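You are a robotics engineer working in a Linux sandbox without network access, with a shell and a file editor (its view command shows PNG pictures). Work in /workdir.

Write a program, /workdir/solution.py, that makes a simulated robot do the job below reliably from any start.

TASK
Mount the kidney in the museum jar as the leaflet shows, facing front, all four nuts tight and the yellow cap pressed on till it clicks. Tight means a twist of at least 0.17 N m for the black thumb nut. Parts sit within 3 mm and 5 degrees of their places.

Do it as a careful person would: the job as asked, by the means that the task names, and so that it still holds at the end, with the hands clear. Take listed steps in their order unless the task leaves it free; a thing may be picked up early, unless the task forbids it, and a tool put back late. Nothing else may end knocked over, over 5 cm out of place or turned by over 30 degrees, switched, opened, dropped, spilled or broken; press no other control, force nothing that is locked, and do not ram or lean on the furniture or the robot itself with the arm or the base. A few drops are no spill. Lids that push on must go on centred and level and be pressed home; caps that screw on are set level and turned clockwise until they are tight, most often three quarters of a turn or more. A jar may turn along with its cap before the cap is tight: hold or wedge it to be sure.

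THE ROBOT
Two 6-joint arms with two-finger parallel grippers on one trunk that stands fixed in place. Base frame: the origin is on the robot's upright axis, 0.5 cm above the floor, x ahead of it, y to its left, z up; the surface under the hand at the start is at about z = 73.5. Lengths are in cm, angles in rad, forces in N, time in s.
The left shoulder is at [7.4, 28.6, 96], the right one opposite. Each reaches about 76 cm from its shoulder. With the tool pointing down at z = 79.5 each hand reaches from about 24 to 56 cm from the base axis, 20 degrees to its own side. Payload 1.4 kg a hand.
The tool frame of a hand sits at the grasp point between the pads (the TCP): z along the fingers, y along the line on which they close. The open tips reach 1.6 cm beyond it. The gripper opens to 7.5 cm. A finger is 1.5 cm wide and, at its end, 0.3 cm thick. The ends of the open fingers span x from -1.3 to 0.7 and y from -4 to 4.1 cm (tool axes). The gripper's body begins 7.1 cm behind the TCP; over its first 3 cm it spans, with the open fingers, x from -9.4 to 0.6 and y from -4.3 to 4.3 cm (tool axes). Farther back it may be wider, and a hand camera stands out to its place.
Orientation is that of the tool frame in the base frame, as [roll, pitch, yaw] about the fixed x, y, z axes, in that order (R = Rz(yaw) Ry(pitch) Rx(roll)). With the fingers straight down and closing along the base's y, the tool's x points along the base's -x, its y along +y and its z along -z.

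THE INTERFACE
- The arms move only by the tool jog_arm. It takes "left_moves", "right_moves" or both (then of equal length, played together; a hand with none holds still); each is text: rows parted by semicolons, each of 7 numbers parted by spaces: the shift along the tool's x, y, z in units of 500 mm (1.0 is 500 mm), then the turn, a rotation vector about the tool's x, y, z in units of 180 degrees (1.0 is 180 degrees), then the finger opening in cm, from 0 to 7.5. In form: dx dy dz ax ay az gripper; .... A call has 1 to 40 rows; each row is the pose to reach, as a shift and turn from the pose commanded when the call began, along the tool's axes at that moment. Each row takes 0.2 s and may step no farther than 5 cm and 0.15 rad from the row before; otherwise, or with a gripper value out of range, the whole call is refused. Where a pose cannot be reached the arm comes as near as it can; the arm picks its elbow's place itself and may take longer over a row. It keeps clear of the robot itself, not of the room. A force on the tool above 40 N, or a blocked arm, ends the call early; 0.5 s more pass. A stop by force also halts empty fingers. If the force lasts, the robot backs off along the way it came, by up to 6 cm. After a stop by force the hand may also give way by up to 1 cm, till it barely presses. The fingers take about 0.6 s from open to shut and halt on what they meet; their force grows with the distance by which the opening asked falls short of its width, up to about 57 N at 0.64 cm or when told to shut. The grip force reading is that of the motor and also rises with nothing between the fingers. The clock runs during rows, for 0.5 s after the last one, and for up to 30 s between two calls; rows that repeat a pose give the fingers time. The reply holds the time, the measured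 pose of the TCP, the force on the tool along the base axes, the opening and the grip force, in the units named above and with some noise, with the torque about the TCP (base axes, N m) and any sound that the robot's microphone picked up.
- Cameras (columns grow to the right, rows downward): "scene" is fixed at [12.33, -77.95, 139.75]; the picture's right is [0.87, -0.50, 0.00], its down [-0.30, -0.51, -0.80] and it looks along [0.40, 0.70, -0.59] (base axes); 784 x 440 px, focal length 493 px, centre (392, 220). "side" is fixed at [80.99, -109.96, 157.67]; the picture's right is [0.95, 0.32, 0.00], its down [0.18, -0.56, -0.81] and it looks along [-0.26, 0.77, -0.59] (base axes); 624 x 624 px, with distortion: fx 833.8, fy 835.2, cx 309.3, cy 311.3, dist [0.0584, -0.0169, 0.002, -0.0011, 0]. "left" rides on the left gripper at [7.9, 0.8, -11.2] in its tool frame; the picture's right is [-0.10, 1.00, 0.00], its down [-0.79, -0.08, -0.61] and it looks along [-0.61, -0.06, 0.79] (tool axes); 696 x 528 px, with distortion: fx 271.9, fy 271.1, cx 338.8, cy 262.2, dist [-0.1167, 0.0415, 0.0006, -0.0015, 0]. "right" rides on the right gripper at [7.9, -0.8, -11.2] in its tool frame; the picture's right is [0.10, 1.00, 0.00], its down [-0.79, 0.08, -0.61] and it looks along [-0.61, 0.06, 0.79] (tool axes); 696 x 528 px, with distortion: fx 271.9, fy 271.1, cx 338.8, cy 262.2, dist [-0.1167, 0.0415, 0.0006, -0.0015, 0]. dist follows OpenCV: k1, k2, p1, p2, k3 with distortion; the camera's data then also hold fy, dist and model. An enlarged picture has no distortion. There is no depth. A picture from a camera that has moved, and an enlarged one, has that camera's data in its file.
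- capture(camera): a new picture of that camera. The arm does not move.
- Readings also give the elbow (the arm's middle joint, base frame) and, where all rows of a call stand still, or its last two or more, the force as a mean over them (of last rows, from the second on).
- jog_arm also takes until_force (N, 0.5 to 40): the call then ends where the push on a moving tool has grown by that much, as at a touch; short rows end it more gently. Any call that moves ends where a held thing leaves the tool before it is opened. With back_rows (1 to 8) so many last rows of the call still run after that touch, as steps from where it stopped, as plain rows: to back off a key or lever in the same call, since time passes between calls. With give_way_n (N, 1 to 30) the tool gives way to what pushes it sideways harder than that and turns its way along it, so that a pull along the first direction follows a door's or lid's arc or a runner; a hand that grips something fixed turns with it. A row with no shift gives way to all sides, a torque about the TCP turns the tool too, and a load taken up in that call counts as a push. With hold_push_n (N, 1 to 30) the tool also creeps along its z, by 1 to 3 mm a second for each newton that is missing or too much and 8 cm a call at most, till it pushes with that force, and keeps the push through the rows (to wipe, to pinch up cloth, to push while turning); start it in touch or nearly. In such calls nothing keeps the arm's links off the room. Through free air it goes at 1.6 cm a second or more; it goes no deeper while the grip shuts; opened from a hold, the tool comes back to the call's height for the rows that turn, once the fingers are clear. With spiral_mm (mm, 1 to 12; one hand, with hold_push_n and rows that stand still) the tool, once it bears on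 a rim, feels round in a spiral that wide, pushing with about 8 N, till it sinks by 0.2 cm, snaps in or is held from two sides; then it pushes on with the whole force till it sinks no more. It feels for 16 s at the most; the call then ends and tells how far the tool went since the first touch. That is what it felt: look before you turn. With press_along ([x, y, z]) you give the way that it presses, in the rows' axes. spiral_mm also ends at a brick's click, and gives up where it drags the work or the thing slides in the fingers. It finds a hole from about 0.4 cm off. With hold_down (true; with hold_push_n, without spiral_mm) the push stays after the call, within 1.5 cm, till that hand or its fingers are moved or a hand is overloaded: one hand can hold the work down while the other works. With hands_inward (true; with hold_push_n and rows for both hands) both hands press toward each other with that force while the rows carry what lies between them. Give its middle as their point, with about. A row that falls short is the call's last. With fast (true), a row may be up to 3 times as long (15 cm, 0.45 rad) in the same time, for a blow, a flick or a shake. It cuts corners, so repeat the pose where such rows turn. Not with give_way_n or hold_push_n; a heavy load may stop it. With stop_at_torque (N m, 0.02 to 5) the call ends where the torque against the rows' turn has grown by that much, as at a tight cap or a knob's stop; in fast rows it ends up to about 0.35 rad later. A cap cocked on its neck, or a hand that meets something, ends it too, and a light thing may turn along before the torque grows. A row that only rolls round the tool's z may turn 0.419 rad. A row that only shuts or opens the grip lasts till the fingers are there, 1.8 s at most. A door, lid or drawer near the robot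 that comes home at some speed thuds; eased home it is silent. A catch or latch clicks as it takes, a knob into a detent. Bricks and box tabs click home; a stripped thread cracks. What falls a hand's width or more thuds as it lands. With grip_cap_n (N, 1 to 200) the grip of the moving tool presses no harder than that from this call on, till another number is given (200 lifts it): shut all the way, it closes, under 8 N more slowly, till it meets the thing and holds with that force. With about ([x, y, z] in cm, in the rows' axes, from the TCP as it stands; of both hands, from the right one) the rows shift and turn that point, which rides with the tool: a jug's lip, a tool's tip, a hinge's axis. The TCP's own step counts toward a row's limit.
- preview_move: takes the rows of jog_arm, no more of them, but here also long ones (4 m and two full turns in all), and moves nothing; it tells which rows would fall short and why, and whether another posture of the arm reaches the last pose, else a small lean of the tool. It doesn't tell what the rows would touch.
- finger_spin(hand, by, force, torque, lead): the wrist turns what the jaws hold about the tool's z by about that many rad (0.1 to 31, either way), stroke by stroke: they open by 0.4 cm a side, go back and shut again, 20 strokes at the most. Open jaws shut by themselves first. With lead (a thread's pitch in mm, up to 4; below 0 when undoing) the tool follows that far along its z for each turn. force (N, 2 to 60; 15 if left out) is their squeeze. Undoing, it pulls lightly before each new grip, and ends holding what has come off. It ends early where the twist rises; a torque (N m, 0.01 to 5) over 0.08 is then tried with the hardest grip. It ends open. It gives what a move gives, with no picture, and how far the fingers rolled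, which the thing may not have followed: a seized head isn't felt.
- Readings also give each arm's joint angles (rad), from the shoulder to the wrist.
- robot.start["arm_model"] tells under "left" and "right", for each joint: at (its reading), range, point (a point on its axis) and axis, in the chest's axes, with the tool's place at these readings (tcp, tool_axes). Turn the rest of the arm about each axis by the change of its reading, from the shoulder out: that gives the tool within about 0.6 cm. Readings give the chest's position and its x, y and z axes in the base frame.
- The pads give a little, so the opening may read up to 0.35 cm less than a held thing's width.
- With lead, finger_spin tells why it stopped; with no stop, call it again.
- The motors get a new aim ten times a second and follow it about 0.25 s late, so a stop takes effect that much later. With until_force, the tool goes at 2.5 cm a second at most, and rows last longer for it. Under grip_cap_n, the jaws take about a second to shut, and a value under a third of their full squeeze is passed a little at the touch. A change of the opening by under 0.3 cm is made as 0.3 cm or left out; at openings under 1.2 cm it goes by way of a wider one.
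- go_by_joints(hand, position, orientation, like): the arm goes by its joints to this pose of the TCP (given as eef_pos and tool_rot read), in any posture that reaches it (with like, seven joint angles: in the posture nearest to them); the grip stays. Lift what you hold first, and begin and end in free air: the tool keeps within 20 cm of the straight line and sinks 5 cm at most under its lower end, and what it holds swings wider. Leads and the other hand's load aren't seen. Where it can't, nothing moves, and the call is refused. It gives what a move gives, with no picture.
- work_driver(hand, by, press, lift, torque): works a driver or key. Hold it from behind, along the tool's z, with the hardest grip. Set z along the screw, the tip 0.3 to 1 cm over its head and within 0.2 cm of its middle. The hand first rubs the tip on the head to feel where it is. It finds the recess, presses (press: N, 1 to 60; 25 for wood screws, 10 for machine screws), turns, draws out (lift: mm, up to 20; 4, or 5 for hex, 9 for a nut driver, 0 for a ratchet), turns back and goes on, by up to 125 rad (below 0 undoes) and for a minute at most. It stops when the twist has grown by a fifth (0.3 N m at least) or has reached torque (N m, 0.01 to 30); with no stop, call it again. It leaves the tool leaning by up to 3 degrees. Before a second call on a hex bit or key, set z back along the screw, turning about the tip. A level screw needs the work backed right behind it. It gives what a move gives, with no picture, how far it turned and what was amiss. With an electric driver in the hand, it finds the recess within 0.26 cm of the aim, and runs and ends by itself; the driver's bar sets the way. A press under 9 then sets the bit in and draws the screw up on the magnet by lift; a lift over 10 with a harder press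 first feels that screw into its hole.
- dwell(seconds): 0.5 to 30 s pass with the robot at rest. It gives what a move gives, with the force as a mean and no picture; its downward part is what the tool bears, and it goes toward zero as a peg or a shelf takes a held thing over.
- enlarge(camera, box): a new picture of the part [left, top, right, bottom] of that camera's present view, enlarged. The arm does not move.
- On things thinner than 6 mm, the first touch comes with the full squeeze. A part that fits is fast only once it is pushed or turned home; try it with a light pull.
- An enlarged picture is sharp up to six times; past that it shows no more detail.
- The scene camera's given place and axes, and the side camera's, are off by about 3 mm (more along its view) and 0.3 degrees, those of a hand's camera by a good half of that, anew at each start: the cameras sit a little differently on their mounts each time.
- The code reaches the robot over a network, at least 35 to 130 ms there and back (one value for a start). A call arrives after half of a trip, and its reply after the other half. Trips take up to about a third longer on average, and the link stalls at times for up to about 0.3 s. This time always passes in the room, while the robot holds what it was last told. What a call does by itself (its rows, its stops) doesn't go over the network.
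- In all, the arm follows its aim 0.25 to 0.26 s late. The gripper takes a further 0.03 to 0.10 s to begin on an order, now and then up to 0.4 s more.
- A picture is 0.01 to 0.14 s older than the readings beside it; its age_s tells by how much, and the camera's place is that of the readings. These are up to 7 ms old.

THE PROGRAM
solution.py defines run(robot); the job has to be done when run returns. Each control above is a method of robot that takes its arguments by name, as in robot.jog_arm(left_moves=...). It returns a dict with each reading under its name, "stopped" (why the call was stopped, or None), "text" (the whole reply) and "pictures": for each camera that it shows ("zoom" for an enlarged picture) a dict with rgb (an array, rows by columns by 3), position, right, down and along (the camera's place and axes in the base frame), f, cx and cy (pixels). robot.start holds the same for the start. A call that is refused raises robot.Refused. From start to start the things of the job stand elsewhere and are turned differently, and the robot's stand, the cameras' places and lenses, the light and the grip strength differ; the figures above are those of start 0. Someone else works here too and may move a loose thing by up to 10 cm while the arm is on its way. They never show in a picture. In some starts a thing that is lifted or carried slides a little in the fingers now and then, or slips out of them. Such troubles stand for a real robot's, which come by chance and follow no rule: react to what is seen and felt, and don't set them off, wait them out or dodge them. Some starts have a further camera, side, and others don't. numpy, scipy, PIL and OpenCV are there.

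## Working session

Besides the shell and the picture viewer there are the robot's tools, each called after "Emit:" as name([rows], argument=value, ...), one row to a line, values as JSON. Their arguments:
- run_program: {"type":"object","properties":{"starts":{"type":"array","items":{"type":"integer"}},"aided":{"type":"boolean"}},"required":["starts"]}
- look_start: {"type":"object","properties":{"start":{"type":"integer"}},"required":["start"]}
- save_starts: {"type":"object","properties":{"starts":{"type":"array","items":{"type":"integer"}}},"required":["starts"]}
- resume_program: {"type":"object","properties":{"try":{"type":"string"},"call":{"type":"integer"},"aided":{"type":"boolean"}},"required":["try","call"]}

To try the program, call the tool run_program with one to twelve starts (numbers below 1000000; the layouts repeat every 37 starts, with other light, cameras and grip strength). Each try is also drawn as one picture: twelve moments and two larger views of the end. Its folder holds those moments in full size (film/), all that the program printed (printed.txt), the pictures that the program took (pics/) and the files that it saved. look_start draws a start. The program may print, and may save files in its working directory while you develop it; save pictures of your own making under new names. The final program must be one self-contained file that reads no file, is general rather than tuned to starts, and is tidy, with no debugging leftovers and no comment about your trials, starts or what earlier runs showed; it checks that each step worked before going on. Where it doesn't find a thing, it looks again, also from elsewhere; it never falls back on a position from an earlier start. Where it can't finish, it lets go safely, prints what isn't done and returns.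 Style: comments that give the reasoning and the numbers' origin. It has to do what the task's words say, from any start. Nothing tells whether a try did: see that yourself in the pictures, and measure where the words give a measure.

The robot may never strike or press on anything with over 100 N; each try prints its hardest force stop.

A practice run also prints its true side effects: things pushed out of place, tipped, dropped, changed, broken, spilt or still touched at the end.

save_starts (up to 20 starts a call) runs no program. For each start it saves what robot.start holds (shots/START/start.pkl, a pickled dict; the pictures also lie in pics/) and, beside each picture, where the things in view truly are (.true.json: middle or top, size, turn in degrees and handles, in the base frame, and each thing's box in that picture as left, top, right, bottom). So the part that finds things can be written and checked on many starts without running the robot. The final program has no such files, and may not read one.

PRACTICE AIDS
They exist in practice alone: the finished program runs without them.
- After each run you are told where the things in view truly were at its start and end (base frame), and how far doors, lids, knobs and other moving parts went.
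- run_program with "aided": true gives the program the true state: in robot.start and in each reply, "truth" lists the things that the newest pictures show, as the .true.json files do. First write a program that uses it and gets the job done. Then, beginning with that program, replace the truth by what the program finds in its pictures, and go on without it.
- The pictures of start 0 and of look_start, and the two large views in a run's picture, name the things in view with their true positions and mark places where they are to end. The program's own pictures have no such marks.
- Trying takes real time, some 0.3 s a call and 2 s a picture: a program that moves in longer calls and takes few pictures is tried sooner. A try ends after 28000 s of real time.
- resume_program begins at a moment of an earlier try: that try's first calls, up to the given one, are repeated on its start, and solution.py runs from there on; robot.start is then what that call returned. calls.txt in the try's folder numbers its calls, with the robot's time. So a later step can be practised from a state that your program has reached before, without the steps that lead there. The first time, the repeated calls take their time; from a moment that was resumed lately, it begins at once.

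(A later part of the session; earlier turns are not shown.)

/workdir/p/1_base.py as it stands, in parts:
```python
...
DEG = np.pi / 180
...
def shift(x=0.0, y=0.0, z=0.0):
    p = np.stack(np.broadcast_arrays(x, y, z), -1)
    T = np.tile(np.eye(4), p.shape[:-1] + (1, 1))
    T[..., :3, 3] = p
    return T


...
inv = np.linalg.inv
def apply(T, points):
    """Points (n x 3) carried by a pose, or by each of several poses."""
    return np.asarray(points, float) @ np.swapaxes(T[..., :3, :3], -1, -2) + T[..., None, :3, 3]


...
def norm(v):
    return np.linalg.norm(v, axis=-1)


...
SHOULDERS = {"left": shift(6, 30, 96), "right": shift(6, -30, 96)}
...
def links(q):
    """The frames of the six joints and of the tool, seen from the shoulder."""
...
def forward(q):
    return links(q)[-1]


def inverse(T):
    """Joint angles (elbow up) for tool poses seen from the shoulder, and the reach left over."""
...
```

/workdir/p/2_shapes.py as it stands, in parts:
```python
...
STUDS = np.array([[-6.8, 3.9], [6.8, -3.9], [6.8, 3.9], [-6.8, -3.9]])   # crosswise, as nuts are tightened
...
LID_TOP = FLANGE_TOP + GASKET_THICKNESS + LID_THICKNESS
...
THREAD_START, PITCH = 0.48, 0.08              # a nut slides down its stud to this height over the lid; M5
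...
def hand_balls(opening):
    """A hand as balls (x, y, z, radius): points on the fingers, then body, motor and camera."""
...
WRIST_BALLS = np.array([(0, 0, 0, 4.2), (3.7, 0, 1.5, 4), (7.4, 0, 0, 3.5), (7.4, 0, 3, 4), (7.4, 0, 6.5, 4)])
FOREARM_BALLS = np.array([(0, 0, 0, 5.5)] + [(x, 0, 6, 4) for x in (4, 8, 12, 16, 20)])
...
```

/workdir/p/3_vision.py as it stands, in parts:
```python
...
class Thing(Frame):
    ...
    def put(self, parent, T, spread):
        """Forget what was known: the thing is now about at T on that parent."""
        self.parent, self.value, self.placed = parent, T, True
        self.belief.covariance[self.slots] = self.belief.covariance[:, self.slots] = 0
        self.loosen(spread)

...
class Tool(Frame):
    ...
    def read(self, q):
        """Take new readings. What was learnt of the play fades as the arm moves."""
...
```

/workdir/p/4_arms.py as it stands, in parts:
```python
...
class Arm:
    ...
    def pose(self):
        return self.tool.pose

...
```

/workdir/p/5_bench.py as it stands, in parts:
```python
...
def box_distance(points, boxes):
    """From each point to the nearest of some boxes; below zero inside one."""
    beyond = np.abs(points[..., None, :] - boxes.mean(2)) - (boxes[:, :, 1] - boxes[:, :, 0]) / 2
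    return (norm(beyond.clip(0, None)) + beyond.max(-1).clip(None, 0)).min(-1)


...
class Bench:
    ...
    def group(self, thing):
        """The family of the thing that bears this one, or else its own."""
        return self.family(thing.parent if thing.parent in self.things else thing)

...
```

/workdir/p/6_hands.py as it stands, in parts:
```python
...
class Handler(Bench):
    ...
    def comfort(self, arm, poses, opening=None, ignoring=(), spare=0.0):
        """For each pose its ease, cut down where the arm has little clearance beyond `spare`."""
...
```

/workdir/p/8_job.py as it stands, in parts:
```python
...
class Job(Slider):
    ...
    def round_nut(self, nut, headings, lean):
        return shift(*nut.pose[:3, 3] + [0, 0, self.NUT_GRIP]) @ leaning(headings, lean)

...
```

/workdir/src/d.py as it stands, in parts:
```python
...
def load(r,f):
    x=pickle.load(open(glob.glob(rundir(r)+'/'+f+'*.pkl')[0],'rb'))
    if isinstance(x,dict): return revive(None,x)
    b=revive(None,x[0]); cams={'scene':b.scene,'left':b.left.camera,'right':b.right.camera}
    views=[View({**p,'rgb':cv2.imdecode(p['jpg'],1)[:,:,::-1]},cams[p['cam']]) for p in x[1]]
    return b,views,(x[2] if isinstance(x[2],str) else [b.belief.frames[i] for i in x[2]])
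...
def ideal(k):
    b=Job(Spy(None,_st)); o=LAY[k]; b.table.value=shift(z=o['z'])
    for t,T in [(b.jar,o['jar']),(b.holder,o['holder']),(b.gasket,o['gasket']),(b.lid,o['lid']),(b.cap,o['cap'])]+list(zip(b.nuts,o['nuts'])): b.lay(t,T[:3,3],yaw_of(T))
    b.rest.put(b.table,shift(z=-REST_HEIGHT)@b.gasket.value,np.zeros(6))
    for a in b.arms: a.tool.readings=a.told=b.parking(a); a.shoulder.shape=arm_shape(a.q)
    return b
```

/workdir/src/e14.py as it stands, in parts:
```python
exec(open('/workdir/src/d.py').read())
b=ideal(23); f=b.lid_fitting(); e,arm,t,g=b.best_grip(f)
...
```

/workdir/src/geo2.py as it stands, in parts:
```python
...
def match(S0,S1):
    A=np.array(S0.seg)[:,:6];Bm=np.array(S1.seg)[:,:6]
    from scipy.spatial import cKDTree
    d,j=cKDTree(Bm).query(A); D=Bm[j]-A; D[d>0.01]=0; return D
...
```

```bash
cd /workdir && ls /tmp/pn.pkl; cat src/d.py | head -40; python3 - <<'E'
import pickle,collections,re
o=pickle.load(open('runs/044_start0/prev.pkl','rb'))
c=collections.Counter(re.sub(r'[\d.]+','#',t)[:140] for q,t in o)
for k,v in c.most_common(6): print(v,repr(k))
print([t for q,t in o if 'body' in t][0][:900])
E
```

```text
/tmp/pn.pkl
import sys,json,glob,pickle,time
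for f in sorted(glob.glob('/workdir/p/[1-8]*.py')): exec(compile(open(f).read(),f,'exec'))
np.set_printoptions(precision=2,suppress=True,linewidth=220)
LAY=pickle.load(open('/workdir/v/lay.pkl','rb'))
def camT(c):
    U,_,V=np.linalg.svd(np.array([c['right'],c['down'],c['along']]).T); T=shift(*c['position']); T[:3,:3]=U@V; return T
def montage(ims,f='a.jpg',cols=3,w=660,bgr=False,labels=None):
    h=int(w*524/696); o=[]
    for i,im in enumerate(ims):
        s=min(w/im.shape[1],h/im.shape[0]); im=cv2.resize(im if bgr else im[:,:,::-1],None,fx=s,fy=s,interpolation=cv2.INTER_AREA)[:h,:w]
        c=np.zeros((h,w,3),np.uint8); c[:im.shape[0],:im.shape[1]]=im; cv2.putText(c,str(labels[i] if labels else i),(4,16),0,0.55,(0,255,0),1); o.append(c)
    while len(o)%cols: o.append(o[0]*0)
    cv2.imwrite('/workdir/v/'+f,np.vstack([np.hstack(o[i:i+cols]) for i in range(0,len(o),cols)]),[cv2.IMWRITE_JPEG_QUALITY,90])

import os; os.makedirs('/tmp/w',exist_ok=True); os.chdir('/tmp/w')
exec(compile(open('/workdir/p/9_dev.py').read(),'9_dev','exec')); LOGF=sys.stdout; DEV['save']=False
def rundir(r): return glob.glob('/workdir/runs/'+(r.replace('.','*_start') if '.' in r else r+'_*'))[0]
def load(r,f):
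    x=pickle.load(open(glob.glob(rundir(r)+'/'+f+'*.pkl')[0],'rb'))
    if isinstance(x,dict): return revive(None,x)
    b=revive(None,x[0]); cams={'scene':b.scene,'left':b.left.camera,'right':b.right.camera}
    views=[View({**p,'rgb':cv2.imdecode(p['jpg'],1)[:,:,::-1]},cams[p['cam']]) for p in x[1]]
    return b,views,(x[2] if isinstance(x[2],str) else [b.belief.frames[i] for i in x[2]])
_st=pickle.load(open('/workdir/shots/0/start.pkl','rb'))
def ideal(k):
    b=Job(Spy(None,_st)); o=LAY[k]; b.table.value=shift(z=o['z'])
    for t,T in [(b.jar,o['jar']),(b.holder,o['holder']),(b.gasket,o['gasket']),(b.lid,o['lid']),(b.cap,o['cap'])]+list(zip(b.nuts,o['nuts'])): b.lay(t,T[:3,3],yaw_of(T))
    b.rest.put(b.table,shift(z=-REST_HEIGHT)@b.gasket.value,np.zeros(6))
    for a in b.arms: a.tool.readings=a.told=b.parking(a); a.shoulder.shape=arm_shape(a.q)
    return b
217 'every row is in reach'
19 "right hand would fall short: row #, #, #, #, # (row #: the arm would meet the robot's body; short by # cm and # rad; no clear posture reache"
14 "right hand would fall short: row #, #, #, # (row #: the arm would meet the robot's body; short by # cm and # rad; no clear posture reaches t"
12 "right hand would fall short: row #, #, #, #, #, #, #, #, #, #, #, #, #, # (row #: the arm would meet the robot's body; short by # cm and # r"
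12 "right hand would fall short: row #, # (row #: the arm would meet the robot's body; short by # cm and # rad; no clear posture reaches the las"
12 "right hand would fall short: row #, #, # (row #: the arm would meet the robot's body; short by # cm and # rad; no clear posture reaches the "
right hand would fall short: row 17, 18, 19, 20, 21, 22, 23, 24, 25, 26, 27, 28, 29, 30, 31, 32, 33, 34 (row 17: the arm would meet the robot's body; short by 0.4 cm and 0.0 rad; no clear posture reaches the last pose from here)
```

```bash
cd /workdir && cat > src/body.py <<'E'
exec(open('/workdir/src/d.py').read())
import re
o=pickle.load(open('/workdir/runs/044_start0/prev.pkl','rb'))
P=[];N=[];F=[]
for q,t in o:
    m=re.match(r'right hand would fall short: row ([\d, ]+)\(row \d+: (.*?);',t)
    if not m: N+=list(q); continue
    rows=[int(x)-1 for x in m.group(1).replace(',',' ').split()]
    if 'body' not in m.group(2): continue
    P.append(q[rows[0]]); F.append(rows[0]); N+=list(q[:rows[0]])
P=np.array(P);N=np.array(N);F=np.array(F); print(len(P),len(N),(F==0).sum())
b=ideal(0); arm=b.right
def feats(Q):
    fr=[SHOULDERS['right']@f for f in links(Q)]
    hb=hand_balls(4.0)
    M=np.concatenate([apply(fr[6],hb[:,:3]),apply(fr[3],WRIST_BALLS[:,:3])],1); R=np.r_[hb[:,3],WRIST_BALLS[:,3]]
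    f1=(box_distance(M,np.array([[(-20,14),(-40,40),(0,92)]],float))-R).min(1)
    H=apply(inv(fr[1])@fr[6],hb[:,:3])
    f2=(box_distance(H,np.array([[(-3,3),(-3,3),(-3,29)]],float))-hb[:,3]).min(1)
    f3=(norm(M-[6,30,98])-R).min(1)
    Fo=apply(fr[2],FOREARM_BALLS[:,:3])
    f4=(box_distance(np.concatenate([M,Fo],1),np.array([[(-5,5),(-5,5),(0,160)]],float))-np.r_[R,FOREARM_BALLS[:,3]]).min(1)
    return np.c_[f1,f2,f3,f4]
fp,fn=feats(P),feats(N)
print('free: low percentiles',np.percentile(fn,[0,0.5,2,5],axis=0))
i=np.argsort(fp[:,0])
for k in i[::1]:
    if fp[k,0]>2.0 or k%8==0: print(F[k],fp[k],P[k],(SHOULDERS['right']@forward(P[k]))[:3,3])
E
python3 src/body.py | head -120
```

```text
181 9302 1
free: low percentiles [[-5.85 -0.89  6.68 -7.3 ]
 [-4.14  0.56 10.23 -5.69]
 [-2.39  2.07 14.31 -2.99]
 [-0.27  4.2  17.8  -0.26]]
22 [-5.84 22.5  12.24  1.49] [ 1.39  0.66 -0.01  1.04 -0.64  1.78] [19.51  7.65 83.67]
25 [-4.57  0.55 57.03 16.61] [-0.27 -1.28  1.35  0.74 -0.74  0.63] [ 16.82 -42.52  89.8 ]
27 [-2.2  22.46 20.73 -6.54] [ 1.68  0.15  0.51  0.48 -1.03  1.09] [14.22  6.4  93.49]
19 [-0.31 21.17 25.47  7.93] [ 1.11  0.5   0.98 -1.    0.14 -0.08] [22.93  8.32 80.16]
22 [ 0.15 23.1  15.57  5.69] [ 1.21  0.58  0.05  0.97 -0.19  1.78] [18.93  7.91 83.91]
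26 [ 0.28 -0.18 49.83 15.07] [ 0.12 -0.92  0.93  1.3  -0.44  1.03] [ 15.85 -32.44  93.78]
11 [ 0.34 25.21 20.46  3.9 ] [ 1.29  0.53  0.64 -0.71 -0.91  0.39] [30.22 10.41 86.28]
14 [ 0.8   6.47 60.89 18.55] [-0.68 -0.13  1.34  0.05  1.11 -1.23] [ 27.46 -30.64  83.32]
16 [ 0.82 25.9  22.36  6.51] [ 1.13  0.7   0.18  0.3  -0.15  0.35] [25.91 10.01 77.39]
28 [ 1.14 -0.   59.4   9.5 ] [-0.86 -0.61  0.79  1.21 -0.01  0.05] [ 13.95 -39.2   94.75]
19 [ 1.32  7.22 48.33 15.89] [ 0.24 -0.23  1.19  0.49 -0.45  1.33] [ 22.97 -29.47  80.81]
10 [ 1.33 20.36 31.16  8.26] [ 1.09  0.15  0.95 -0.45 -0.71  0.47] [31.32 -1.41 86.84]
16 [ 1.45 25.8  21.26  6.  ] [ 1.14  0.76  0.03  0.41 -0.12  0.32] [25.94 12.05 78.08]
12 [ 1.49 24.25 23.31  7.  ] [ 1.1   0.72  0.01  0.8  -0.55  1.51] [29.69  5.55 80.01]
12 [ 1.71 17.68 34.98 10.74] [ 0.94  0.31  0.81  0.42 -0.85  1.54] [ 29.53 -14.25  79.94]
9 [ 1.82 19.46 14.1   2.93] [ 1.27  0.96 -0.56  0.91  0.   -0.  ] [21.07 18.08 82.88]
16 [ 1.99 12.59 41.26 11.65] [ 0.78  0.27  0.95  0.52 -0.7   1.84] [ 25.75 -21.01  77.81]
22 [ 2.04 16.14 31.04 10.72] [ 0.91 -0.01  1.07 -0.28  0.57 -0.49] [20.27  0.11 85.66]
10 [ 2.11 18.57 38.63 11.6 ] [ 0.82  0.32  0.93 -0.05 -0.66  1.03] [ 31.57 -13.19  77.45]
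28 [ 2.31 17.57 22.09 -6.94] [ 1.69  0.19  0.27  1.31 -0.93  1.82] [13.24 -0.22 95.91]
18 [ 2.36 26.2  18.27  5.56] [ 1.22  0.55  0.6  -0.67 -0.03  0.02] [23.85 17.27 83.44]
13 [ 2.43 12.09 63.72 23.08] [-0.43  0.17  1.28 -0.5  -0.17  0.24] [ 28.79 -42.46  76.44]
17 [ 2.55  8.14 63.09 22.58] [-0.56  0.11  1.09  0.06 -0.14  0.41] [ 25.   -42.6   77.33]
13 [ 2.58 11.61 53.6  19.72] [ 0.12  0.14  1.19 -0.12 -0.32  0.71] [ 28.87 -29.74  76.02]
21 [ 2.61 10.43 42.38 12.81] [ 0.5  -0.02  1.24 -0.04  0.75 -1.03] [ 21.29 -12.    80.24]
14 [ 2.64 10.21 62.97 19.97] [-0.42 -0.04  1.29 -0.32 -0.27  0.35] [ 27.83 -42.95  79.37]
21 [ 2.72  7.65 48.08 16.38] [ 0.17 -0.14  1.15  0.53  0.8  -1.53] [ 21.26 -18.37  82.41]
29 [ 2.9  -1.16 54.1   9.54] [-0.58 -1.01  0.84  1.32 -0.13  0.28] [ 12.84 -35.61  96.54]
19 [ 2.93  9.23 65.08 24.76] [-0.78  0.18  0.99  0.65  0.58 -2.  ] [ 22.83 -38.38  78.52]
29 [ 3.01  0.4  62.   10.84] [-1.13 -0.45  0.93  0.88 -0.08  0.38] [ 13.04 -44.46  89.41]
20 [ 3.1  13.4  34.67 12.07] [ 0.91  0.18  0.83  0.33  0.2  -0.73] [22.21 -8.11 79.99]
16 [ 3.14 25.96 14.63  3.55] [ 1.24  0.87 -0.2   0.4   0.1  -0.19] [22.14 20.28 79.5 ]
21 [ 3.15 12.36 39.81 12.28] [ 0.57 -0.05  1.19 -0.13  0.88 -0.9 ] [21.35 -7.63 83.61]
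20 [ 3.17  9.13 62.44 21.04] [-0.64  0.01  1.15  0.14 -0.27  0.77] [ 22.12 -43.7   78.13]
20 [ 3.2   7.08 55.18 20.96] [-0.17  0.11  1.1   0.61  0.62 -1.98] [ 22.2  -26.35  78.49]
25 [ 3.21  0.16 59.86 11.02] [-0.57 -0.75  0.79  1.19  0.04 -0.1 ] [ 16.8  -36.81  96.23]
24 [ 3.22  1.12 39.22 10.17] [ 0.97 -0.76  0.93  0.68  0.03 -0.03] [ 17.8  -12.21  95.76]
31 [ 3.25  0.39 46.74 10.56] [ 1.07 -0.82  0.76  1.44 -0.24  0.91] [ 10.74 -22.59  96.92]
30 [ 3.26 11.44 34.13 -3.92] [ 1.85 -0.32  0.69  1.09 -0.97  1.44] [11.24 -7.32 97.43]
21 [ 3.28 12.43 39.81 12.39] [ 0.56 -0.02  1.22 -0.27  0.94 -0.84] [21.34 -6.85 83.86]
20 [ 3.38  7.98 50.52 18.11] [ 0.19  0.01  1.26  0.17  0.43 -1.28] [ 22.15 -23.67  76.55]
20 [ 3.48  7.6  55.21 19.56] [ 0.01 -0.05  1.21  0.38  0.22 -1.49] [ 22.14 -30.52  77.6 ]
20 [ 3.56 19.23 27.44 10.46] [ 0.99  0.21  0.86 -0.19  0.37 -0.43] [22.2   2.93 82.43]
20 [ 3.57  8.16 52.42 19.78] [-0.07  0.1   1.18  0.39  0.76 -1.73] [ 22.16 -22.74  78.07]
19 [ 3.58 26.88 22.01  6.47] [ 1.15  0.64  0.4  -0.03  0.11 -0.18] [23.1  11.12 76.38]
30 [ 3.73  0.01 60.75  6.86] [-1.13 -0.65  0.91  0.95 -0.14  0.37] [ 12.04 -44.62  92.5 ]
20 [ 3.78 -0.39 61.66  2.15] [-1.01 -1.02  1.04  0.6   0.4  -0.28] [ 21.36 -44.52  98.27]
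20 [ 3.81  9.91 43.27 14.26] [ 0.4  -0.1   1.26 -0.07  0.88 -0.99] [ 22.25 -11.73  82.62]
24 [ 4.09  0.46 57.91  9.98] [-0.61 -0.81  0.91  0.93 -0.31  0.48] [ 17.91 -42.13  95.17]
15 [ 4.09 -0.08 57.2  20.85] [ 0.07 -1.12  1.05  0.58 -0.51  0.27] [ 26.36 -35.59 100.48]
15 [ 4.35  0.58 53.23 19.8 ] [ 0.32 -0.77  0.97  0.68 -0.22  0.27] [ 26.56 -25.81  94.83]
32 [ 4.46 18.34 23.43 -2.89] [ 1.52  0.2   0.02  1.43 -0.38  1.77] [ 9.66  1.49 98.13]
30 [ 4.52 20.91 22.3  -5.9 ] [ 1.46  0.24 -0.04  1.23 -0.29  1.14] [10.73  4.72 98.2 ]
14 [ 4.62  0.59 54.8  18.74] [ 0.47 -1.17  1.05  0.53 -0.63  0.26] [ 27.19 -29.16 102.59]
32 [ 4.81  0.17 61.14  4.49] [-1.17 -0.76  0.94  0.92 -0.26  0.48] [ 10.13 -45.94  93.47]
30 [ 4.94 15.62 28.62 -4.15] [ 1.54 -0.04  0.28  1.43 -0.54  1.77] [11.52 -5.49 98.55]
27 [ 5.13 19.72 21.02 -6.7 ] [ 1.7   0.27  0.04  1.3  -1.07  1.62] [ 14.19   5.   100.64]
30 [ 5.29 17.07 27.93 -8.05] [ 1.74 -0.2   0.55  0.79 -0.86  1.04] [11.32 -0.07 98.88]
20 [ 6.48  0.95 61.89 12.47] [-0.53 -0.65  0.85  0.9   0.05 -0.1 ] [ 21.74 -38.85  94.37]
28 [ 8.22 24.42 21.34 -7.54] [ 1.72 -0.04  0.34  0.47 -1.05  0.71] [ 13.24   8.56 105.87]
25 [ 9.89 22.87 21.75 -6.66] [ 1.68  0.17 -0.01  0.93 -1.23  1.08] [ 16.15   8.86 108.2 ]
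33 [10.68 25.02 13.85 -6.38] [ 1.67  0.15  0.06  0.57 -0.57  0.5 ] [  8.57  14.91 104.26]
29 [14.68 19.3  29.32 -7.12] [ 1.75 -0.29  0.28  0.82 -0.95  0.72] [ 12.31   1.45 111.19]
30 [19.53 22.69 20.4  -6.57] [ 1.69  0.34 -0.53  0.87 -0.87  0.56] [ 11.38  17.86 116.33]
```

```bash
cd /workdir && sed -n 1,215p p/3_vision.py; cat pl
```

```text
# ---------------------------------------------------------------------------
# The belief: where the things are and how the arms' readings err, as one
# Gaussian that each picture sharpens (an iterated Kalman filter). The things
# thus double as calibration targets for the arms.
# ---------------------------------------------------------------------------

SEEN = 0.42        # an outline counts as found from this fit on: wrong places give up to 0.35, right ones 0.6 and more


def on_table(distance, angle):
    """The spread of a pose that can only slide and turn on a level top."""
    return [distance, distance, 0, 0, 0, angle]


class Frame:
    """An uncertain pose that rides on a parent frame."""

    def __init__(self, belief, T, parent, spread):
        self.belief, self.value, self.parent = belief, T, parent
        self.slots = len(belief.covariance) + np.arange(len(spread))
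        self.shape = None
        self.placed = True
        belief.covariance = block_diag(belief.covariance, np.diag(np.square(spread)))
        belief.frames.append(self)

    def local(self):
        return self.value

    def move(self, step):
        self.value = nudge(self.value, step)

    def twists(self):
        """The nudge that each of its numbers gives it."""
        return np.eye(6)

    def chain(self):
        return [self] + (self.parent.chain() if self.parent else [])

    @property
    def known(self):
        return all(frame.placed for frame in self.chain())

    @property
    def pose(self):
        return self.parent.pose @ self.local() if self.parent else self.local()

    def loosen(self, spread):
        self.belief.covariance[self.slots, self.slots] += np.square(spread)


class Thing(Frame):
    def __init__(self, belief, name, shape):
        super().__init__(belief, np.eye(4), None, np.zeros(6))
        self.name, self.shape, self.placed = name, shape, False
        self.round = name in ("nut", "cap")
        self.tracked = True        # whether it is still looked for in pictures

    def put(self, parent, T, spread):
        """Forget what was known: the thing is now about at T on that parent."""
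        self.parent, self.value, self.placed = parent, T, True
        self.belief.covariance[self.slots] = self.belief.covariance[:, self.slots] = 0
        self.loosen(spread)

    def may_slide(self, distance):
        """Allow for its having slid and turned by about so much on what it stands on."""
        self.loosen(on_table(distance, 0 if self.round else distance / 9))


class Tool(Frame):
    """The true tool, given the joint readings. Each joint has an offset and some play, and gives under the
    arm's weight; the first one bears no weight, and trails its motor by the backlash of its gears instead.
    Over the last centimetre of the reach the readings run off further, by a centimetre or so."""

    # Sizes, from fits of the hand cameras' true poses to their readings (rad; rad; rad, then rad per N m; rad).
    OFFSET = np.array([0.005, 0.015, 0.015, 0.04, 0.03, 0.06])
    PLAY = np.array([0.8, 0.8, 0.8, 1.5, 2.0, 2.5]) * 1e-3
    GIVE = np.array([2, 0.8, 0.8, 7, 7, 0]) * 1e-3
    STRETCH = np.array([0.025, 0.025, 0.025, 0.01, 0.005, 0.005])

    def __init__(self, belief, shoulder):
        super().__init__(belief, np.r_[np.zeros(12), self.GIVE, np.zeros(6)], shoulder,
                         np.r_[self.OFFSET, self.PLAY, 0.6 * self.GIVE, self.STRETCH])
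        self.readings = np.zeros(6)
        self.slack = 0.0          # where the first joint lies in its backlash, from -1 to 1

    def shares(self, q):
        """How much offset, play, give and stretch count at a posture."""
        bend = q[..., 2:3] + np.arctan2(24.5, 6)
        return 1, 1, weight_torques(q) + [self.slack, 0, 0, 0, 0, 0], np.clip(1 - bend / 0.4, 0, 1)

    def error(self, q):
        return sum(part * share for part, share in zip(self.value.reshape(4, 6), self.shares(q)))

    def local(self):
        return forward(self.readings + self.error(self.readings))

    def move(self, step):
        self.value = self.value + step

    def twists(self):
        R = self.local()[:3, :3].T
        J = block_diag(R, R) @ jacobian(self.readings + self.error(self.readings))
        return np.hstack([J * share for share in self.shares(self.readings)])

    def read(self, q):
        """Take new readings. What was learnt of the play fades as the arm moves."""
        kept = np.exp(-np.abs(q - self.readings).max() / 0.1)
        self.slack = np.clip(self.slack - (q - self.readings)[0] / self.GIVE[0], -1, 1)
        self.readings = q
        self.value = self.value * np.repeat([1, kept, 1, 1], 6)
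        self.belief.covariance[self.slots[6:12]] *= kept
        self.belief.covariance[:, self.slots[6:12]] *= kept
        self.loosen(np.r_[np.zeros(6), self.PLAY * np.sqrt(1 - kept ** 2), np.zeros(12)])


class View:
    """An enlarged (hence undistorted) picture. It holds good until its camera moves."""

    def __init__(self, picture, camera):
        self.camera, self.rgb, self.f = camera, picture["rgb"], picture["f"]
        self.centre = np.array([picture["cx"], picture["cy"]]) - 0.5
        self.size = np.array(self.rgb.shape[1::-1])
        self.smooth = cv2.GaussianBlur(self.rgb.astype(np.float32), (0, 0), 0.9)

    def project(self, points):
        seen = apply(inv(self.camera.pose), points)
        return seen[..., :2] / np.maximum(seen[..., 2:], 1e-3) * self.f + self.centre

    def sample(self, pixels):
        u, v = np.moveaxis(pixels.clip(-9, 9999).astype(np.float32), -1, 0)
        return cv2.remap(self.smooth, u, v, cv2.INTER_LINEAR, borderMode=cv2.BORDER_REPLICATE)


class Outline:
    """Points along the edges of a thing that a view should show, and the edges found beside them."""

    SPACING = 5        # pixels between the points
    KEPT = 8           # edges kept for each point

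    def __init__(self, view, thing):
        self.view, self.thing = view, thing
        E, W, C = thing.shape.edges, thing.pose, view.camera.pose
        a, b, first, second = E[:, 0:3], E[:, 3:6], E[:, 6:9], E[:, 9:12]
        eye = (inv(W) @ C)[:3, 3]
        facing = [((eye - a) * n).sum(1) > 0 for n in (first, second)]
        rim = facing[0] != facing[1]
        shown = rim | (facing[0] & facing[1] & (E[:, 17] > 0))
        length = norm(view.project(apply(W, a)) - view.project(apply(W, b))).clip(0, 1500) * shown
        ends = np.cumsum(length)
        along = np.arange(self.SPACING / 2, ends[-1], self.SPACING)
        i = np.searchsorted(ends, along)
        points = b[i] + (a[i] - b[i]) * ((ends[i] - along) / length[i])[:, None]
        outward = unit(np.cross(b[i] - a[i], points - eye))
        outward = outward * np.sign((outward * (first + second)[i]).sum(1))[:, None] @ W[:3, :3].T
        world = apply(W, points)
        pixels = view.project(world)
        pixel_size = norm(world - C[:3, 3])[:, None] / view.f
        good = (pixels > 4).all(1) & (pixels < view.size - 5).all(1)
        good[good] = ~thing.belief.hidden(C[:3, 3], world[good])
        # An outline that runs right beside something nearer would be taken for that one's.
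        beside = world + (2.5 * outward + 10 * unit(C[:3, 3] - world)) * pixel_size
        check = good & rim[i]
        good[check] = ~thing.belief.hidden(C[:3, 3], beside[check])
        i = i[good]
        self.points, self.pixels, self.pixel_size = points[good], pixels[good], pixel_size[good, 0]
        self.normals = unit((outward[good] @ C[:3, :3])[:, :2])
        self.tint, self.level = E[i, 12:15] * rim[i, None], E[i, 15]
        self.weight = E[i, 16] * np.where(rim[i], 1, E[i, 17])
        self.stride = np.clip(length[i] / 20, 0.7, 2.5)

    def search(self, reach):
        """Find the strongest edges within `reach` pixels across the outline, averaging along it."""
        across = np.arange(-reach - 2, reach + 3)
        line = self.pixels[:, None] + self.normals[:, None] * across[:, None]
        tangent = (self.normals[:, ::-1] * [1, -1] * self.stride[:, None])[:, None]
        profile = sum(self.view.sample(line + k * tangent) for k in range(-2, 3)) / 5
        change = (profile[:, :-2] - profile[:, 2:]) / 2
        slope = np.where(self.tint.any(1)[:, None], np.einsum("nsc,nc->ns", change, self.tint), norm(change) / 1.73)
        before, here, after = slope[:, :-2], slope[:, 1:-1], slope[:, 2:]
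        peaks = np.where((here > before) & (here >= after) & (here > 0), here, 0)
        places = across[2:-2] + (0.5 * (before - after) / np.minimum(before - 2 * here + after, -1e-6)).clip(-0.5, 0.5)
        best = np.argsort(-peaks, axis=1)[:, :self.KEPT]
        peaks = np.take_along_axis(peaks, best, 1) ** 2
        self.places = np.take_along_axis(places, best, 1)
        self.clarity = peaks / (peaks + self.level[:, None] ** 2 + 0.02 * peaks[:, :1])

    def slopes(self):
        """How far each point moves across the outline (pixels) with each number of the belief."""
        C = self.view.camera.pose
        world = apply(self.thing.pose, self.points)
        seen = apply(inv(C), world)
        depth = seen[:, 2:]
        pull = np.c_[self.normals, -(self.normals * seen[:, :2] / depth).sum(1)] * self.view.f / depth @ C[:3, :3].T
        return self.thing.belief.slopes(self.thing, self.view.camera, world, pull)

    def matches(self):
        """For each point, how much better an edge lies under it now than a little to its sides (up to 1)."""
        now = ((self.view.project(apply(self.thing.pose, self.points)) - self.pixels) * self.normals).sum(1)
        blur = np.hypot(1.0, 0.02 / self.pixel_size)[:, None]
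        chance = np.mean([nearest_edge(self.places, self.clarity, now + k, blur)[1] for k in (-7, -5, 5, 7)])
        return (nearest_edge(self.places, self.clarity, now, blur)[1] - chance) / max(0.8 - chance, 0.3)


def nearest_edge(places, clarity, now, blur):
    """The way to the edge that each point most likely belongs to, and the trust in it."""
    likely = clarity * np.exp(-0.5 * ((places - now[:, None]) / blur) ** 2)
    return (likely * places).sum(1) / (likely.sum(1) + 1e-12) - now, likely.max(1) / (likely.max(1) + 0.25)


class Belief:
    def __init__(self):
        self.frames = []
        self.covariance = np.zeros((0, 0))
        self.random = np.random.default_rng(0)

#!/bin/bash
export OMP_NUM_THREADS=1; cd /workdir; (timeout 560 python3 src/plan.py $(seq 0 18) > /tmp/a.txt 2>&1 & timeout 560 python3 src/plan.py $(seq 19 36) > /tmp/b.txt 2>&1; wait); cat /tmp/a.txt /tmp/b.txt | sed 's/(0.0 *-\?0)//g'
```

```bash
cd /workdir && cat src/plan.py; cat > src/strk.py <<'E'
exec(open('/workdir/src/d.py').read())
for k in map(int,sys.argv[1:]):
    b=ideal(k); b.lid.put(b.jar,shift(z=14.4),np.zeros(6)); b.gasket.put(b.jar,shift(z=14),np.zeros(6)); b.plate.placed=b.mount.placed=False
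    s='%2d jar(%.0f %.0f) '%(k,*b.jar.pose[:2,3])
    for stud,nut in zip(STUDS,b.nuts):
        nut.put(b.jar,shift(*stud,LID_TOP+THREAD_START),np.zeros(6))
        headings=np.arange(168,-169,-8)*DEG; res={r:[] for r in (0.5,1.5,2.5)}
        for arm in b.arms:
            for lean in np.arange(20,69,4)*DEG:
                P=b.round_nut(nut,headings,lean)
                ease=b.comfort(arm,P,b.NUT_OPENING,[nut],THREAD_START); reach=inverse(inv(arm.shoulder.pose)@P)[1]
                for r in res:
                    runs=np.split(headings,np.flatnonzero(np.r_[True,(ease[1:]<0.5)|(reach[1:]<r)]))
                    if lean<57*DEG: res[r].append((arm,lean,max(runs,key=len)[1:]))
        for r in res:
            a,l,h=max(res[r],key=lambda o:len(o[2])-4*abs(o[1]-35*DEG)); s+='%s%d:%d '%(a.side[0],round(l/DEG),(len(h)-1)*8)
        s+='| '
    print(s,flush=True)
E
export OMP_NUM_THREADS=1; (python3 src/strk.py $(seq 0 18) > /tmp/a.txt & python3 src/strk.py $(seq 19 36) > /tmp/b.txt; wait); cat /tmp/a.txt /tmp/b.txt
```

```text
exec(open('/workdir/src/d.py').read())
if len(sys.argv)>3: LOGF=open('/dev/null','w')
rng=np.random.default_rng(0)
def fake(self,thing,step,arm,grip,w,ap):
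    thing.value=slid(thing.value,step+rng.normal(size=3)*[.25,.25,.02]); out.append('%s%s%.0f'%(thing.name[0]+arm.side[0],'+-'[int(grip[0,3]<0)]+'%.1f:'%w,np.arccos(-grip[2,2])/DEG))
Slider.slide=fake
def off(b,t): s=gap(b.homes[t],t.pose); return '(%.1f %3.0f)'%(norm(s[:2]),s[5]/DEG)
def fit(b,f):
    e,a,t,g=b.best_grip(f)
    if e<=.1: out.append('FAIL')
    else:
        f1=replace(f,grips=g[None]); out.append('%s%.0f:%.1f/%.1f'%(a.side[0],np.arccos(-g[2,2])/DEG,b.ease_of_taking(a,t,f1)[0],b.ease_at_jar(a,f1,b.jar.pose,b.holder.pose)[0]))
        q=a.solve(shift(z=3.5)@t.pose@g)[0]
        if not b.route(a,q): out.append('NOWAY1')
        a.tool.readings=q; t.put(a.tool,inv(g),np.zeros(6)); a.held=t
        ease=np.min([b.comfort(a,b.over(a,f.seats,f.entry+1.5)),b.comfort(a,b.over(a,f.seats,f.free),spare=-.6)],0); seat=f.seats[ease.argmax()]
        if not b.route(a,a.solve(b.over(a,seat,f.entry+1.5))[0]): out.append('NOWAY2')
        r=b.room(a,a.solve(b.over(a,seat,f.free))[0],f.width+.65,[b.other(a)],load=False)
        if r<.1 and t is not b.gasket: out.append('ROOM%.2f:'%r)
        a.tool.readings=b.parking(a); a.held=None
    t.put(b.jar,shift(z=f.rest)@f.seats[0],np.zeros(6)); return t
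for k in map(int,sys.argv[1:]):
    b=ideal(k); b.homes={t:t.pose for t in (b.jar,b.holder)}; out=['%2d'%k]; t0=time.time()
    b.fit=lambda f: fit(b,f)
    out.append('H'); b.fit_sheet(b.plate); b.fit_sheet(b.mount); out.append(off(b,b.holder))
    try: b.put_back(b.holder)
    except Trouble: out.append('FAIL')
    out.append(off(b,b.holder)); out.append('J'+off(b,b.jar)); b.turn_jar_for_closing(); out.append(off(b,b.jar)); fit(b,b.gasket_fitting()); fit(b,b.lid_fitting()); out.append('|')
    if os.environ.get('Q'): print(' '.join(out),'%.0fs'%(time.time()-t0),flush=True); continue
    for s in STUDS:
        n=fit(b,b.nut_fitting(s)); out[-1]=out[-1].split(':')[0]
        try: a,l,h=b.plan_stroke(n); out[-1]+='%s%.0f'%(a.side[0].upper(),np.ptp(h)/DEG)
        except Trouble: out.append('FAIL')
        n.value=shift(z=-.48)@n.value
    fit(b,b.cap_fitting())
    print(' '.join(out),'%.0fs'%(time.time()-t0),flush=True)
 0 jar(50 -7) l56:128 l48:112 l56:112 | r20:216 r20:216 r20:216 | r36:152 r40:152 r44:144 | l36:152 l44:152 l36:136 | 
 1 jar(54 -7) l52:112 l56:112 l56:104 | r32:168 r32:168 r36:152 | r44:120 r48:120 r48:112 | r36:144 r44:144 r44:136 | 
 2 jar(54 -0) l56:128 l48:112 l52:112 | r36:152 r36:152 r52:152 | r52:128 r48:112 r52:112 | l36:152 l36:152 l52:152 | 
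 3 jar(50 5) l36:152 l40:152 l36:136 | r36:152 r40:152 r44:144 | r56:128 r48:112 r56:112 | l20:200 l20:200 l20:200 | 
 4 jar(51 9) l36:160 l36:160 l36:144 | l40:144 l44:136 l40:128 | l44:104 l44:96 l44:88 | l20:216 l20:216 l20:216 | 
 5 jar(57 3) l48:136 l56:136 l44:120 | r48:120 r56:120 r56:112 | r56:72 r56:72 r56:56 | l36:152 l36:152 l48:152 | 
 6 jar(56 9) l48:128 l52:120 l48:112 | l40:128 l44:128 l48:120 | r56:96 l48:80 r56:80 | l36:160 l36:160 l36:152 | 
 7 jar(50 1) l44:144 l36:128 l44:128 | r32:176 r32:176 r32:176 | r40:136 r48:136 r56:136 | l20:192 l20:192 l20:192 | 
 8 jar(59 -4) l56:96 l56:88 l56:80 | r36:136 r44:136 r56:136 | r52:104 r56:104 r56:96 | l52:128 l48:120 l52:120 | 
 9 jar(60 2) l56:104 l52:88 l56:88 | r56:128 r52:120 r56:120 | r52:80 r56:80 r52:64 | l52:136 l44:128 l52:128 | 
10 jar(52 1) l44:128 l48:128 l56:128 | r36:160 r36:160 r36:152 | r48:128 r56:128 r52:120 | l36:168 l36:168 l36:160 | 
11 jar(48 -8) r44:128 r40:112 r44:112 | r20:216 r20:216 r20:216 | r36:160 r36:160 r36:152 | l36:152 l36:152 r44:152 | 
12 jar(51 -7) l52:112 l56:112 l52:96 | r20:216 r20:216 r20:216 | r36:152 r36:152 r36:144 | l48:152 l36:136 l44:136 | 
13 jar(51 0) l56:144 l56:136 l48:128 | r36:168 r36:168 r36:152 | r48:128 r48:120 r56:120 | l24:176 l24:176 l28:168 | 
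14 jar(56 -1) l52:96 l56:96 l52:80 | r44:152 r44:144 r40:136 | r52:120 r56:120 r56:112 | l48:136 l56:136 l56:128 | 
15 jar(58 -4) l56:80 l56:72 l56:64 | r36:144 r40:144 r52:144 | r52:120 r56:112 r52:104 | l48:120 l52:120 l56:120 | 
16 jar(51 2) l40:128 l44:128 l52:128 | r36:160 r36:160 r36:160 | r52:136 r52:128 r48:120 | l20:184 l20:184 l36:168 | 
17 jar(51 2) l48:144 l52:136 l44:128 | r36:160 r36:160 r48:152 | r44:120 r48:120 r56:120 | l24:184 l24:184 l24:184 | 
18 jar(52 -8) l56:104 l52:96 l56:96 | r20:200 r20:200 r20:200 | r36:144 r36:144 r52:144 | l44:136 l52:136 l52:128 | 
19 jar(50 5) l44:144 l40:136 l48:136 | r36:152 r36:152 r36:152 | r56:136 r48:128 r56:128 | l24:192 l24:192 l24:192 | 
20 jar(53 0) l52:128 l56:128 l48:112 | r28:168 r36:160 r36:152 | r48:128 r52:128 r56:120 | l36:152 l36:152 l36:152 | 
21 jar(54 -3) l56:120 l56:112 l52:104 | r36:160 r36:160 r36:144 | r48:120 r52:120 r56:120 | l36:144 l44:144 l56:144 | 
22 jar(56 -4) l52:104 l56:104 l52:88 | r36:160 r36:152 r36:144 | r48:120 r52:120 r56:120 | l44:136 l56:136 l52:128 | 
23 jar(53 -11) r44:104 r44:96 r44:88 | r20:208 r20:208 r20:208 | r36:144 r36:136 r44:136 | r36:144 r40:144 r44:136 | 
24 jar(58 -7) l56:88 l56:72 l56:64 | r36:152 r40:144 r40:136 | r48:112 r52:112 r56:112 | l56:128 l48:112 l52:112 | 
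25 jar(49 13) l36:168 l36:168 l36:168 | l20:176 l20:176 l36:160 | l44:136 l44:128 l44:120 | l28:208 l28:208 l28:208 | 
26 jar(51 19) l36:168 l36:168 l36:152 | l20:192 l20:192 l20:192 | l36:136 l44:136 l40:120 | l20:216 l20:216 l20:216 | 
27 jar(60 6) l52:96 l56:96 l56:88 | r56:120 r52:112 r56:112 | r56:80 r56:72 r56:64 | l44:136 l52:136 l52:128 | 
28 jar(52 -2) l52:120 l52:112 l52:104 | r36:168 r36:168 r36:152 | r40:128 r48:128 r52:128 | l36:152 l44:152 l36:136 | 
29 jar(50 -4) l52:128 l48:120 l56:120 | r20:200 r20:200 r20:200 | r40:152 r40:144 r40:136 | l36:160 l36:160 l40:152 | 
30 jar(52 -7) l56:112 l56:104 l52:96 | r20:192 r20:192 r20:192 | r40:144 r40:136 r48:136 | l48:144 l44:136 l52:136 | 
31 jar(56 -8) l56:88 l56:80 l56:64 | r20:176 r20:176 r36:168 | r52:136 r44:128 r52:128 | l52:128 l56:120 l52:112 | 
32 jar(51 3) l40:144 l52:144 l52:136 | r36:160 r36:160 r36:144 | r56:128 r48:120 r52:120 | l20:200 l20:200 l20:200 | 
33 jar(50 -17) r36:136 r44:136 r40:120 | r20:216 r20:216 r20:216 | r28:176 r28:176 r36:160 | r20:184 r20:184 r20:184 | 
34 jar(52 6) l40:136 l44:128 l44:120 | l40:152 r48:144 r40:136 | r56:120 r52:112 r56:112 | l20:192 l20:192 l20:192 | 
35 jar(57 10) l44:120 l52:120 l52:112 | l44:128 l44:120 l48:120 | r56:80 l56:64 l48:56 | l36:160 l36:160 l36:144 | 
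36 jar(54 3) l48:120 l52:120 l52:112 | r36:144 r40:144 r52:144 | r52:120 r56:120 r52:104 | l36:160 l36:160 l36:144 | 
```

```bash
cd /workdir && sed -n '74,84p;210,222p;302,314p' runs/043_start70/log.txt | cut -c1-260; tail -n 12 runs/043_start70/printed.txt | cut -c1-300
```

```text
[200 224s] lower 4.40 [-0.05 -0.11  4.62 -0.12  0.1  -0.29]
[201 225s] lower 3.20 [-0.08 -0.2   3.21 -0.55  0.07  0.09]
[202 226s] lower 2.00 [-0.1  -0.24  1.94 -0.51  0.15 -0.13]
[203 227s] lower 1.80 [-0.07 -0.21  1.98 -0.39  0.04 -0.13]
[208 233s] o029 2.4s l:0.73/0.04 r:0.78/0.69 jar (49.43 -16.57 0.00 | 0.0 0.0 -87.4) d0.09; blue p (0.00 1.95 2.20 | 0.1 0.2 0.2) d0.00
[211 239s] o030 2.6s l:0.73/0.08 r:0.77/0.69 jar (49.43 -16.57 0.00 | 0.0 0.0 -87.4) d0.09; blue p (0.00 1.95 2.20 | 0.1 0.2 0.1) d0.00
[211 239s] TROUBLE I don't see the blue plate where it should be
[219 248s] o031 0.4s l:0.97 r:0.97 gasket (40.39 13.21 1.40 | -0.0 0.0 -103.0) d0.27
[223 254s] o032 3.1s l:0.86/0.66 r:0.87/0.54 s:0.90/0.81 holder (58.12 2.20 -0.00 | 0.0 -0.0 -88.6) d0.67; kidney (-0.01 -2.42 0.78 | 1.6 -0.0 0.1) d0.00
[227 258s] o033 0.9s l:0.80/0.79 r:0.82/0.62 s:0.77/0.85 jar (49.30 -16.67 -0.00 | 0.0 -0.0 -87.4) d0.07; blue p (0.10 1.96 2.21 | 0.1 -0.0 0.1) d0.10
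[231 261s] o034 0.3s l:0.89 r:0.92 s:0.89 lid (50.22 -49.79 0.00 | 0.0 0.0 -131.5) d0.05
[621 798s] ===== STEP 9 nut 2 on and tight clock 777.7 MB 218
[621 798s] CHECKPOINT 09
[621 800s] grip right 3.016000231897292 (0.34 0.46 1.82 | 180.0 32.0 54.0)
[629 806s] o073 0.3s r:0.02 nut (39.89 -31.45 -0.00 | 0.0 0.0 180.0) d0.00
[632 809s] o074 1.5s r:0.03 s:0.05 nut (39.89 -31.45 -0.00 | 0.0 0.0 180.0) d0.00
[632 809s] TROUBLE I don't see the nut where it should be
[639 816s] o075 0.7s l:0.92 r:0.88 s:0.87 holder (58.46 3.04 -0.00 | 0.0 0.0 -114.3) d0.07
[643 819s] o076 1.3s l:0.77/0.95/0.79/0.78 r:0.79/0.93/0.74/0.82 s:0.68/0.85/0.69/0.83 jar (49.47 -16.63 0.00 | -0.0 0.0 -87.5) d0.03; gasket (0.08 0.02 14.00 | 0.0 -0.0 -0.1) d0.00; lid (0.03 -0.07 14.42 | -0.0 -0.0 -0.1) d0.01; nut (-6.79 3.89 15.20 | -0.2 0
[646 822s] o077 0.2s r:0.94 s:0.95 cap (38.22 -46.59 0.00 | -0.0 0.0 -180.0) d0.03
[650 827s] o078 3.1s l:0.01 r:0.02 s:0.03 nut (39.83 -31.46 -0.00 | 0.0 0.0 180.0) d0.00
[653 830s] o079 0.3s l:0.82 s:0.94 nut (31.71 -29.71 -0.00 | 0.0 0.0 -180.0) d0.01
[656 832s] o080 0.3s l:0.83 s:0.95 nut (31.71 -29.71 -0.00 | 0.0 0.0 -180.0) d0.01
[660 836s] guess 1.9s nut l(43 -38) r(43 -38) r(52 -33) s(44 -38) l(52 -32) l(31 -28) s(15 -12)
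[1021 1714s] ===== STEP 11 nut 4 on and tight clock 1444.3 MB 218
[1021 1714s] CHECKPOINT 11
[1021 1714s] grip right 3.7523326078587433 (0.39 0.00 1.92 | 180.0 20.0 0.0)
[1033 1722s] o105 0.4s r:-0.00 nut (31.81 -29.73 0.00 | 0.0 0.0 -180.0) d0.00
[1036 1726s] o106 1.6s r:0.01 s:0.01 nut (31.81 -29.73 0.00 | 0.0 0.0 -180.0) d0.00
[1036 1726s] TROUBLE I don't see the nut where it should be
[1043 1733s] o107 0.6s l:0.94 r:0.87 s:0.87 holder (58.50 3.00 -0.00 | 0.0 0.0 -114.4) d0.02
[1047 1738s] o108 2.0s l:0.80/0.94/0.81/0.80/0.80/0.82 r:0.82/0.92/0.81/0.80/0.89/0.85 s:0.67/0.89/0.70/0.82/0.83/0.82 jar (49.50 -16.68 0.00 | -0.0 0.0 -87.7) d0.04; gasket (0.08 0.03 14.00 | -0.0 -0.0 -0.1) d0.00; lid (0.05 -0.03 14.41 | -0.1 0.0 0.1) d0.00;
[1050 1740s] o109 0.5s r:0.94 s:0.94 cap (38.30 -46.62 -0.00 | -0.0 0.0 -180.0) d0.00
[1053 1744s] o110 1.7s l:0.01 s:0.04 nut (31.79 -29.74 0.00 | 0.0 0.0 -180.0) d0.00
[1057 1749s] guess 1.9s nut r(52 -33) l(52 -32) s(24 -19) s(15 -13) r(68 -48) l(53 -7) s(46 -7)
[1061 1752s] o111 0.3s l:0.81 r:0.87 s:- nut (52.73 -33.19 -0.00 | 0.0 0.0 180.0) d0.59
[1061 1753s] grip right 2.895641498076573 (0.39 0.00 1.92 | 180.0 20.0 0.0)
Mishap: I don't see the blue plate where it should be
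Mishap: I don't see the nut where it should be
Mishap: I don't see the nut where it should be
The kidney is mounted and the jar is closed.
```

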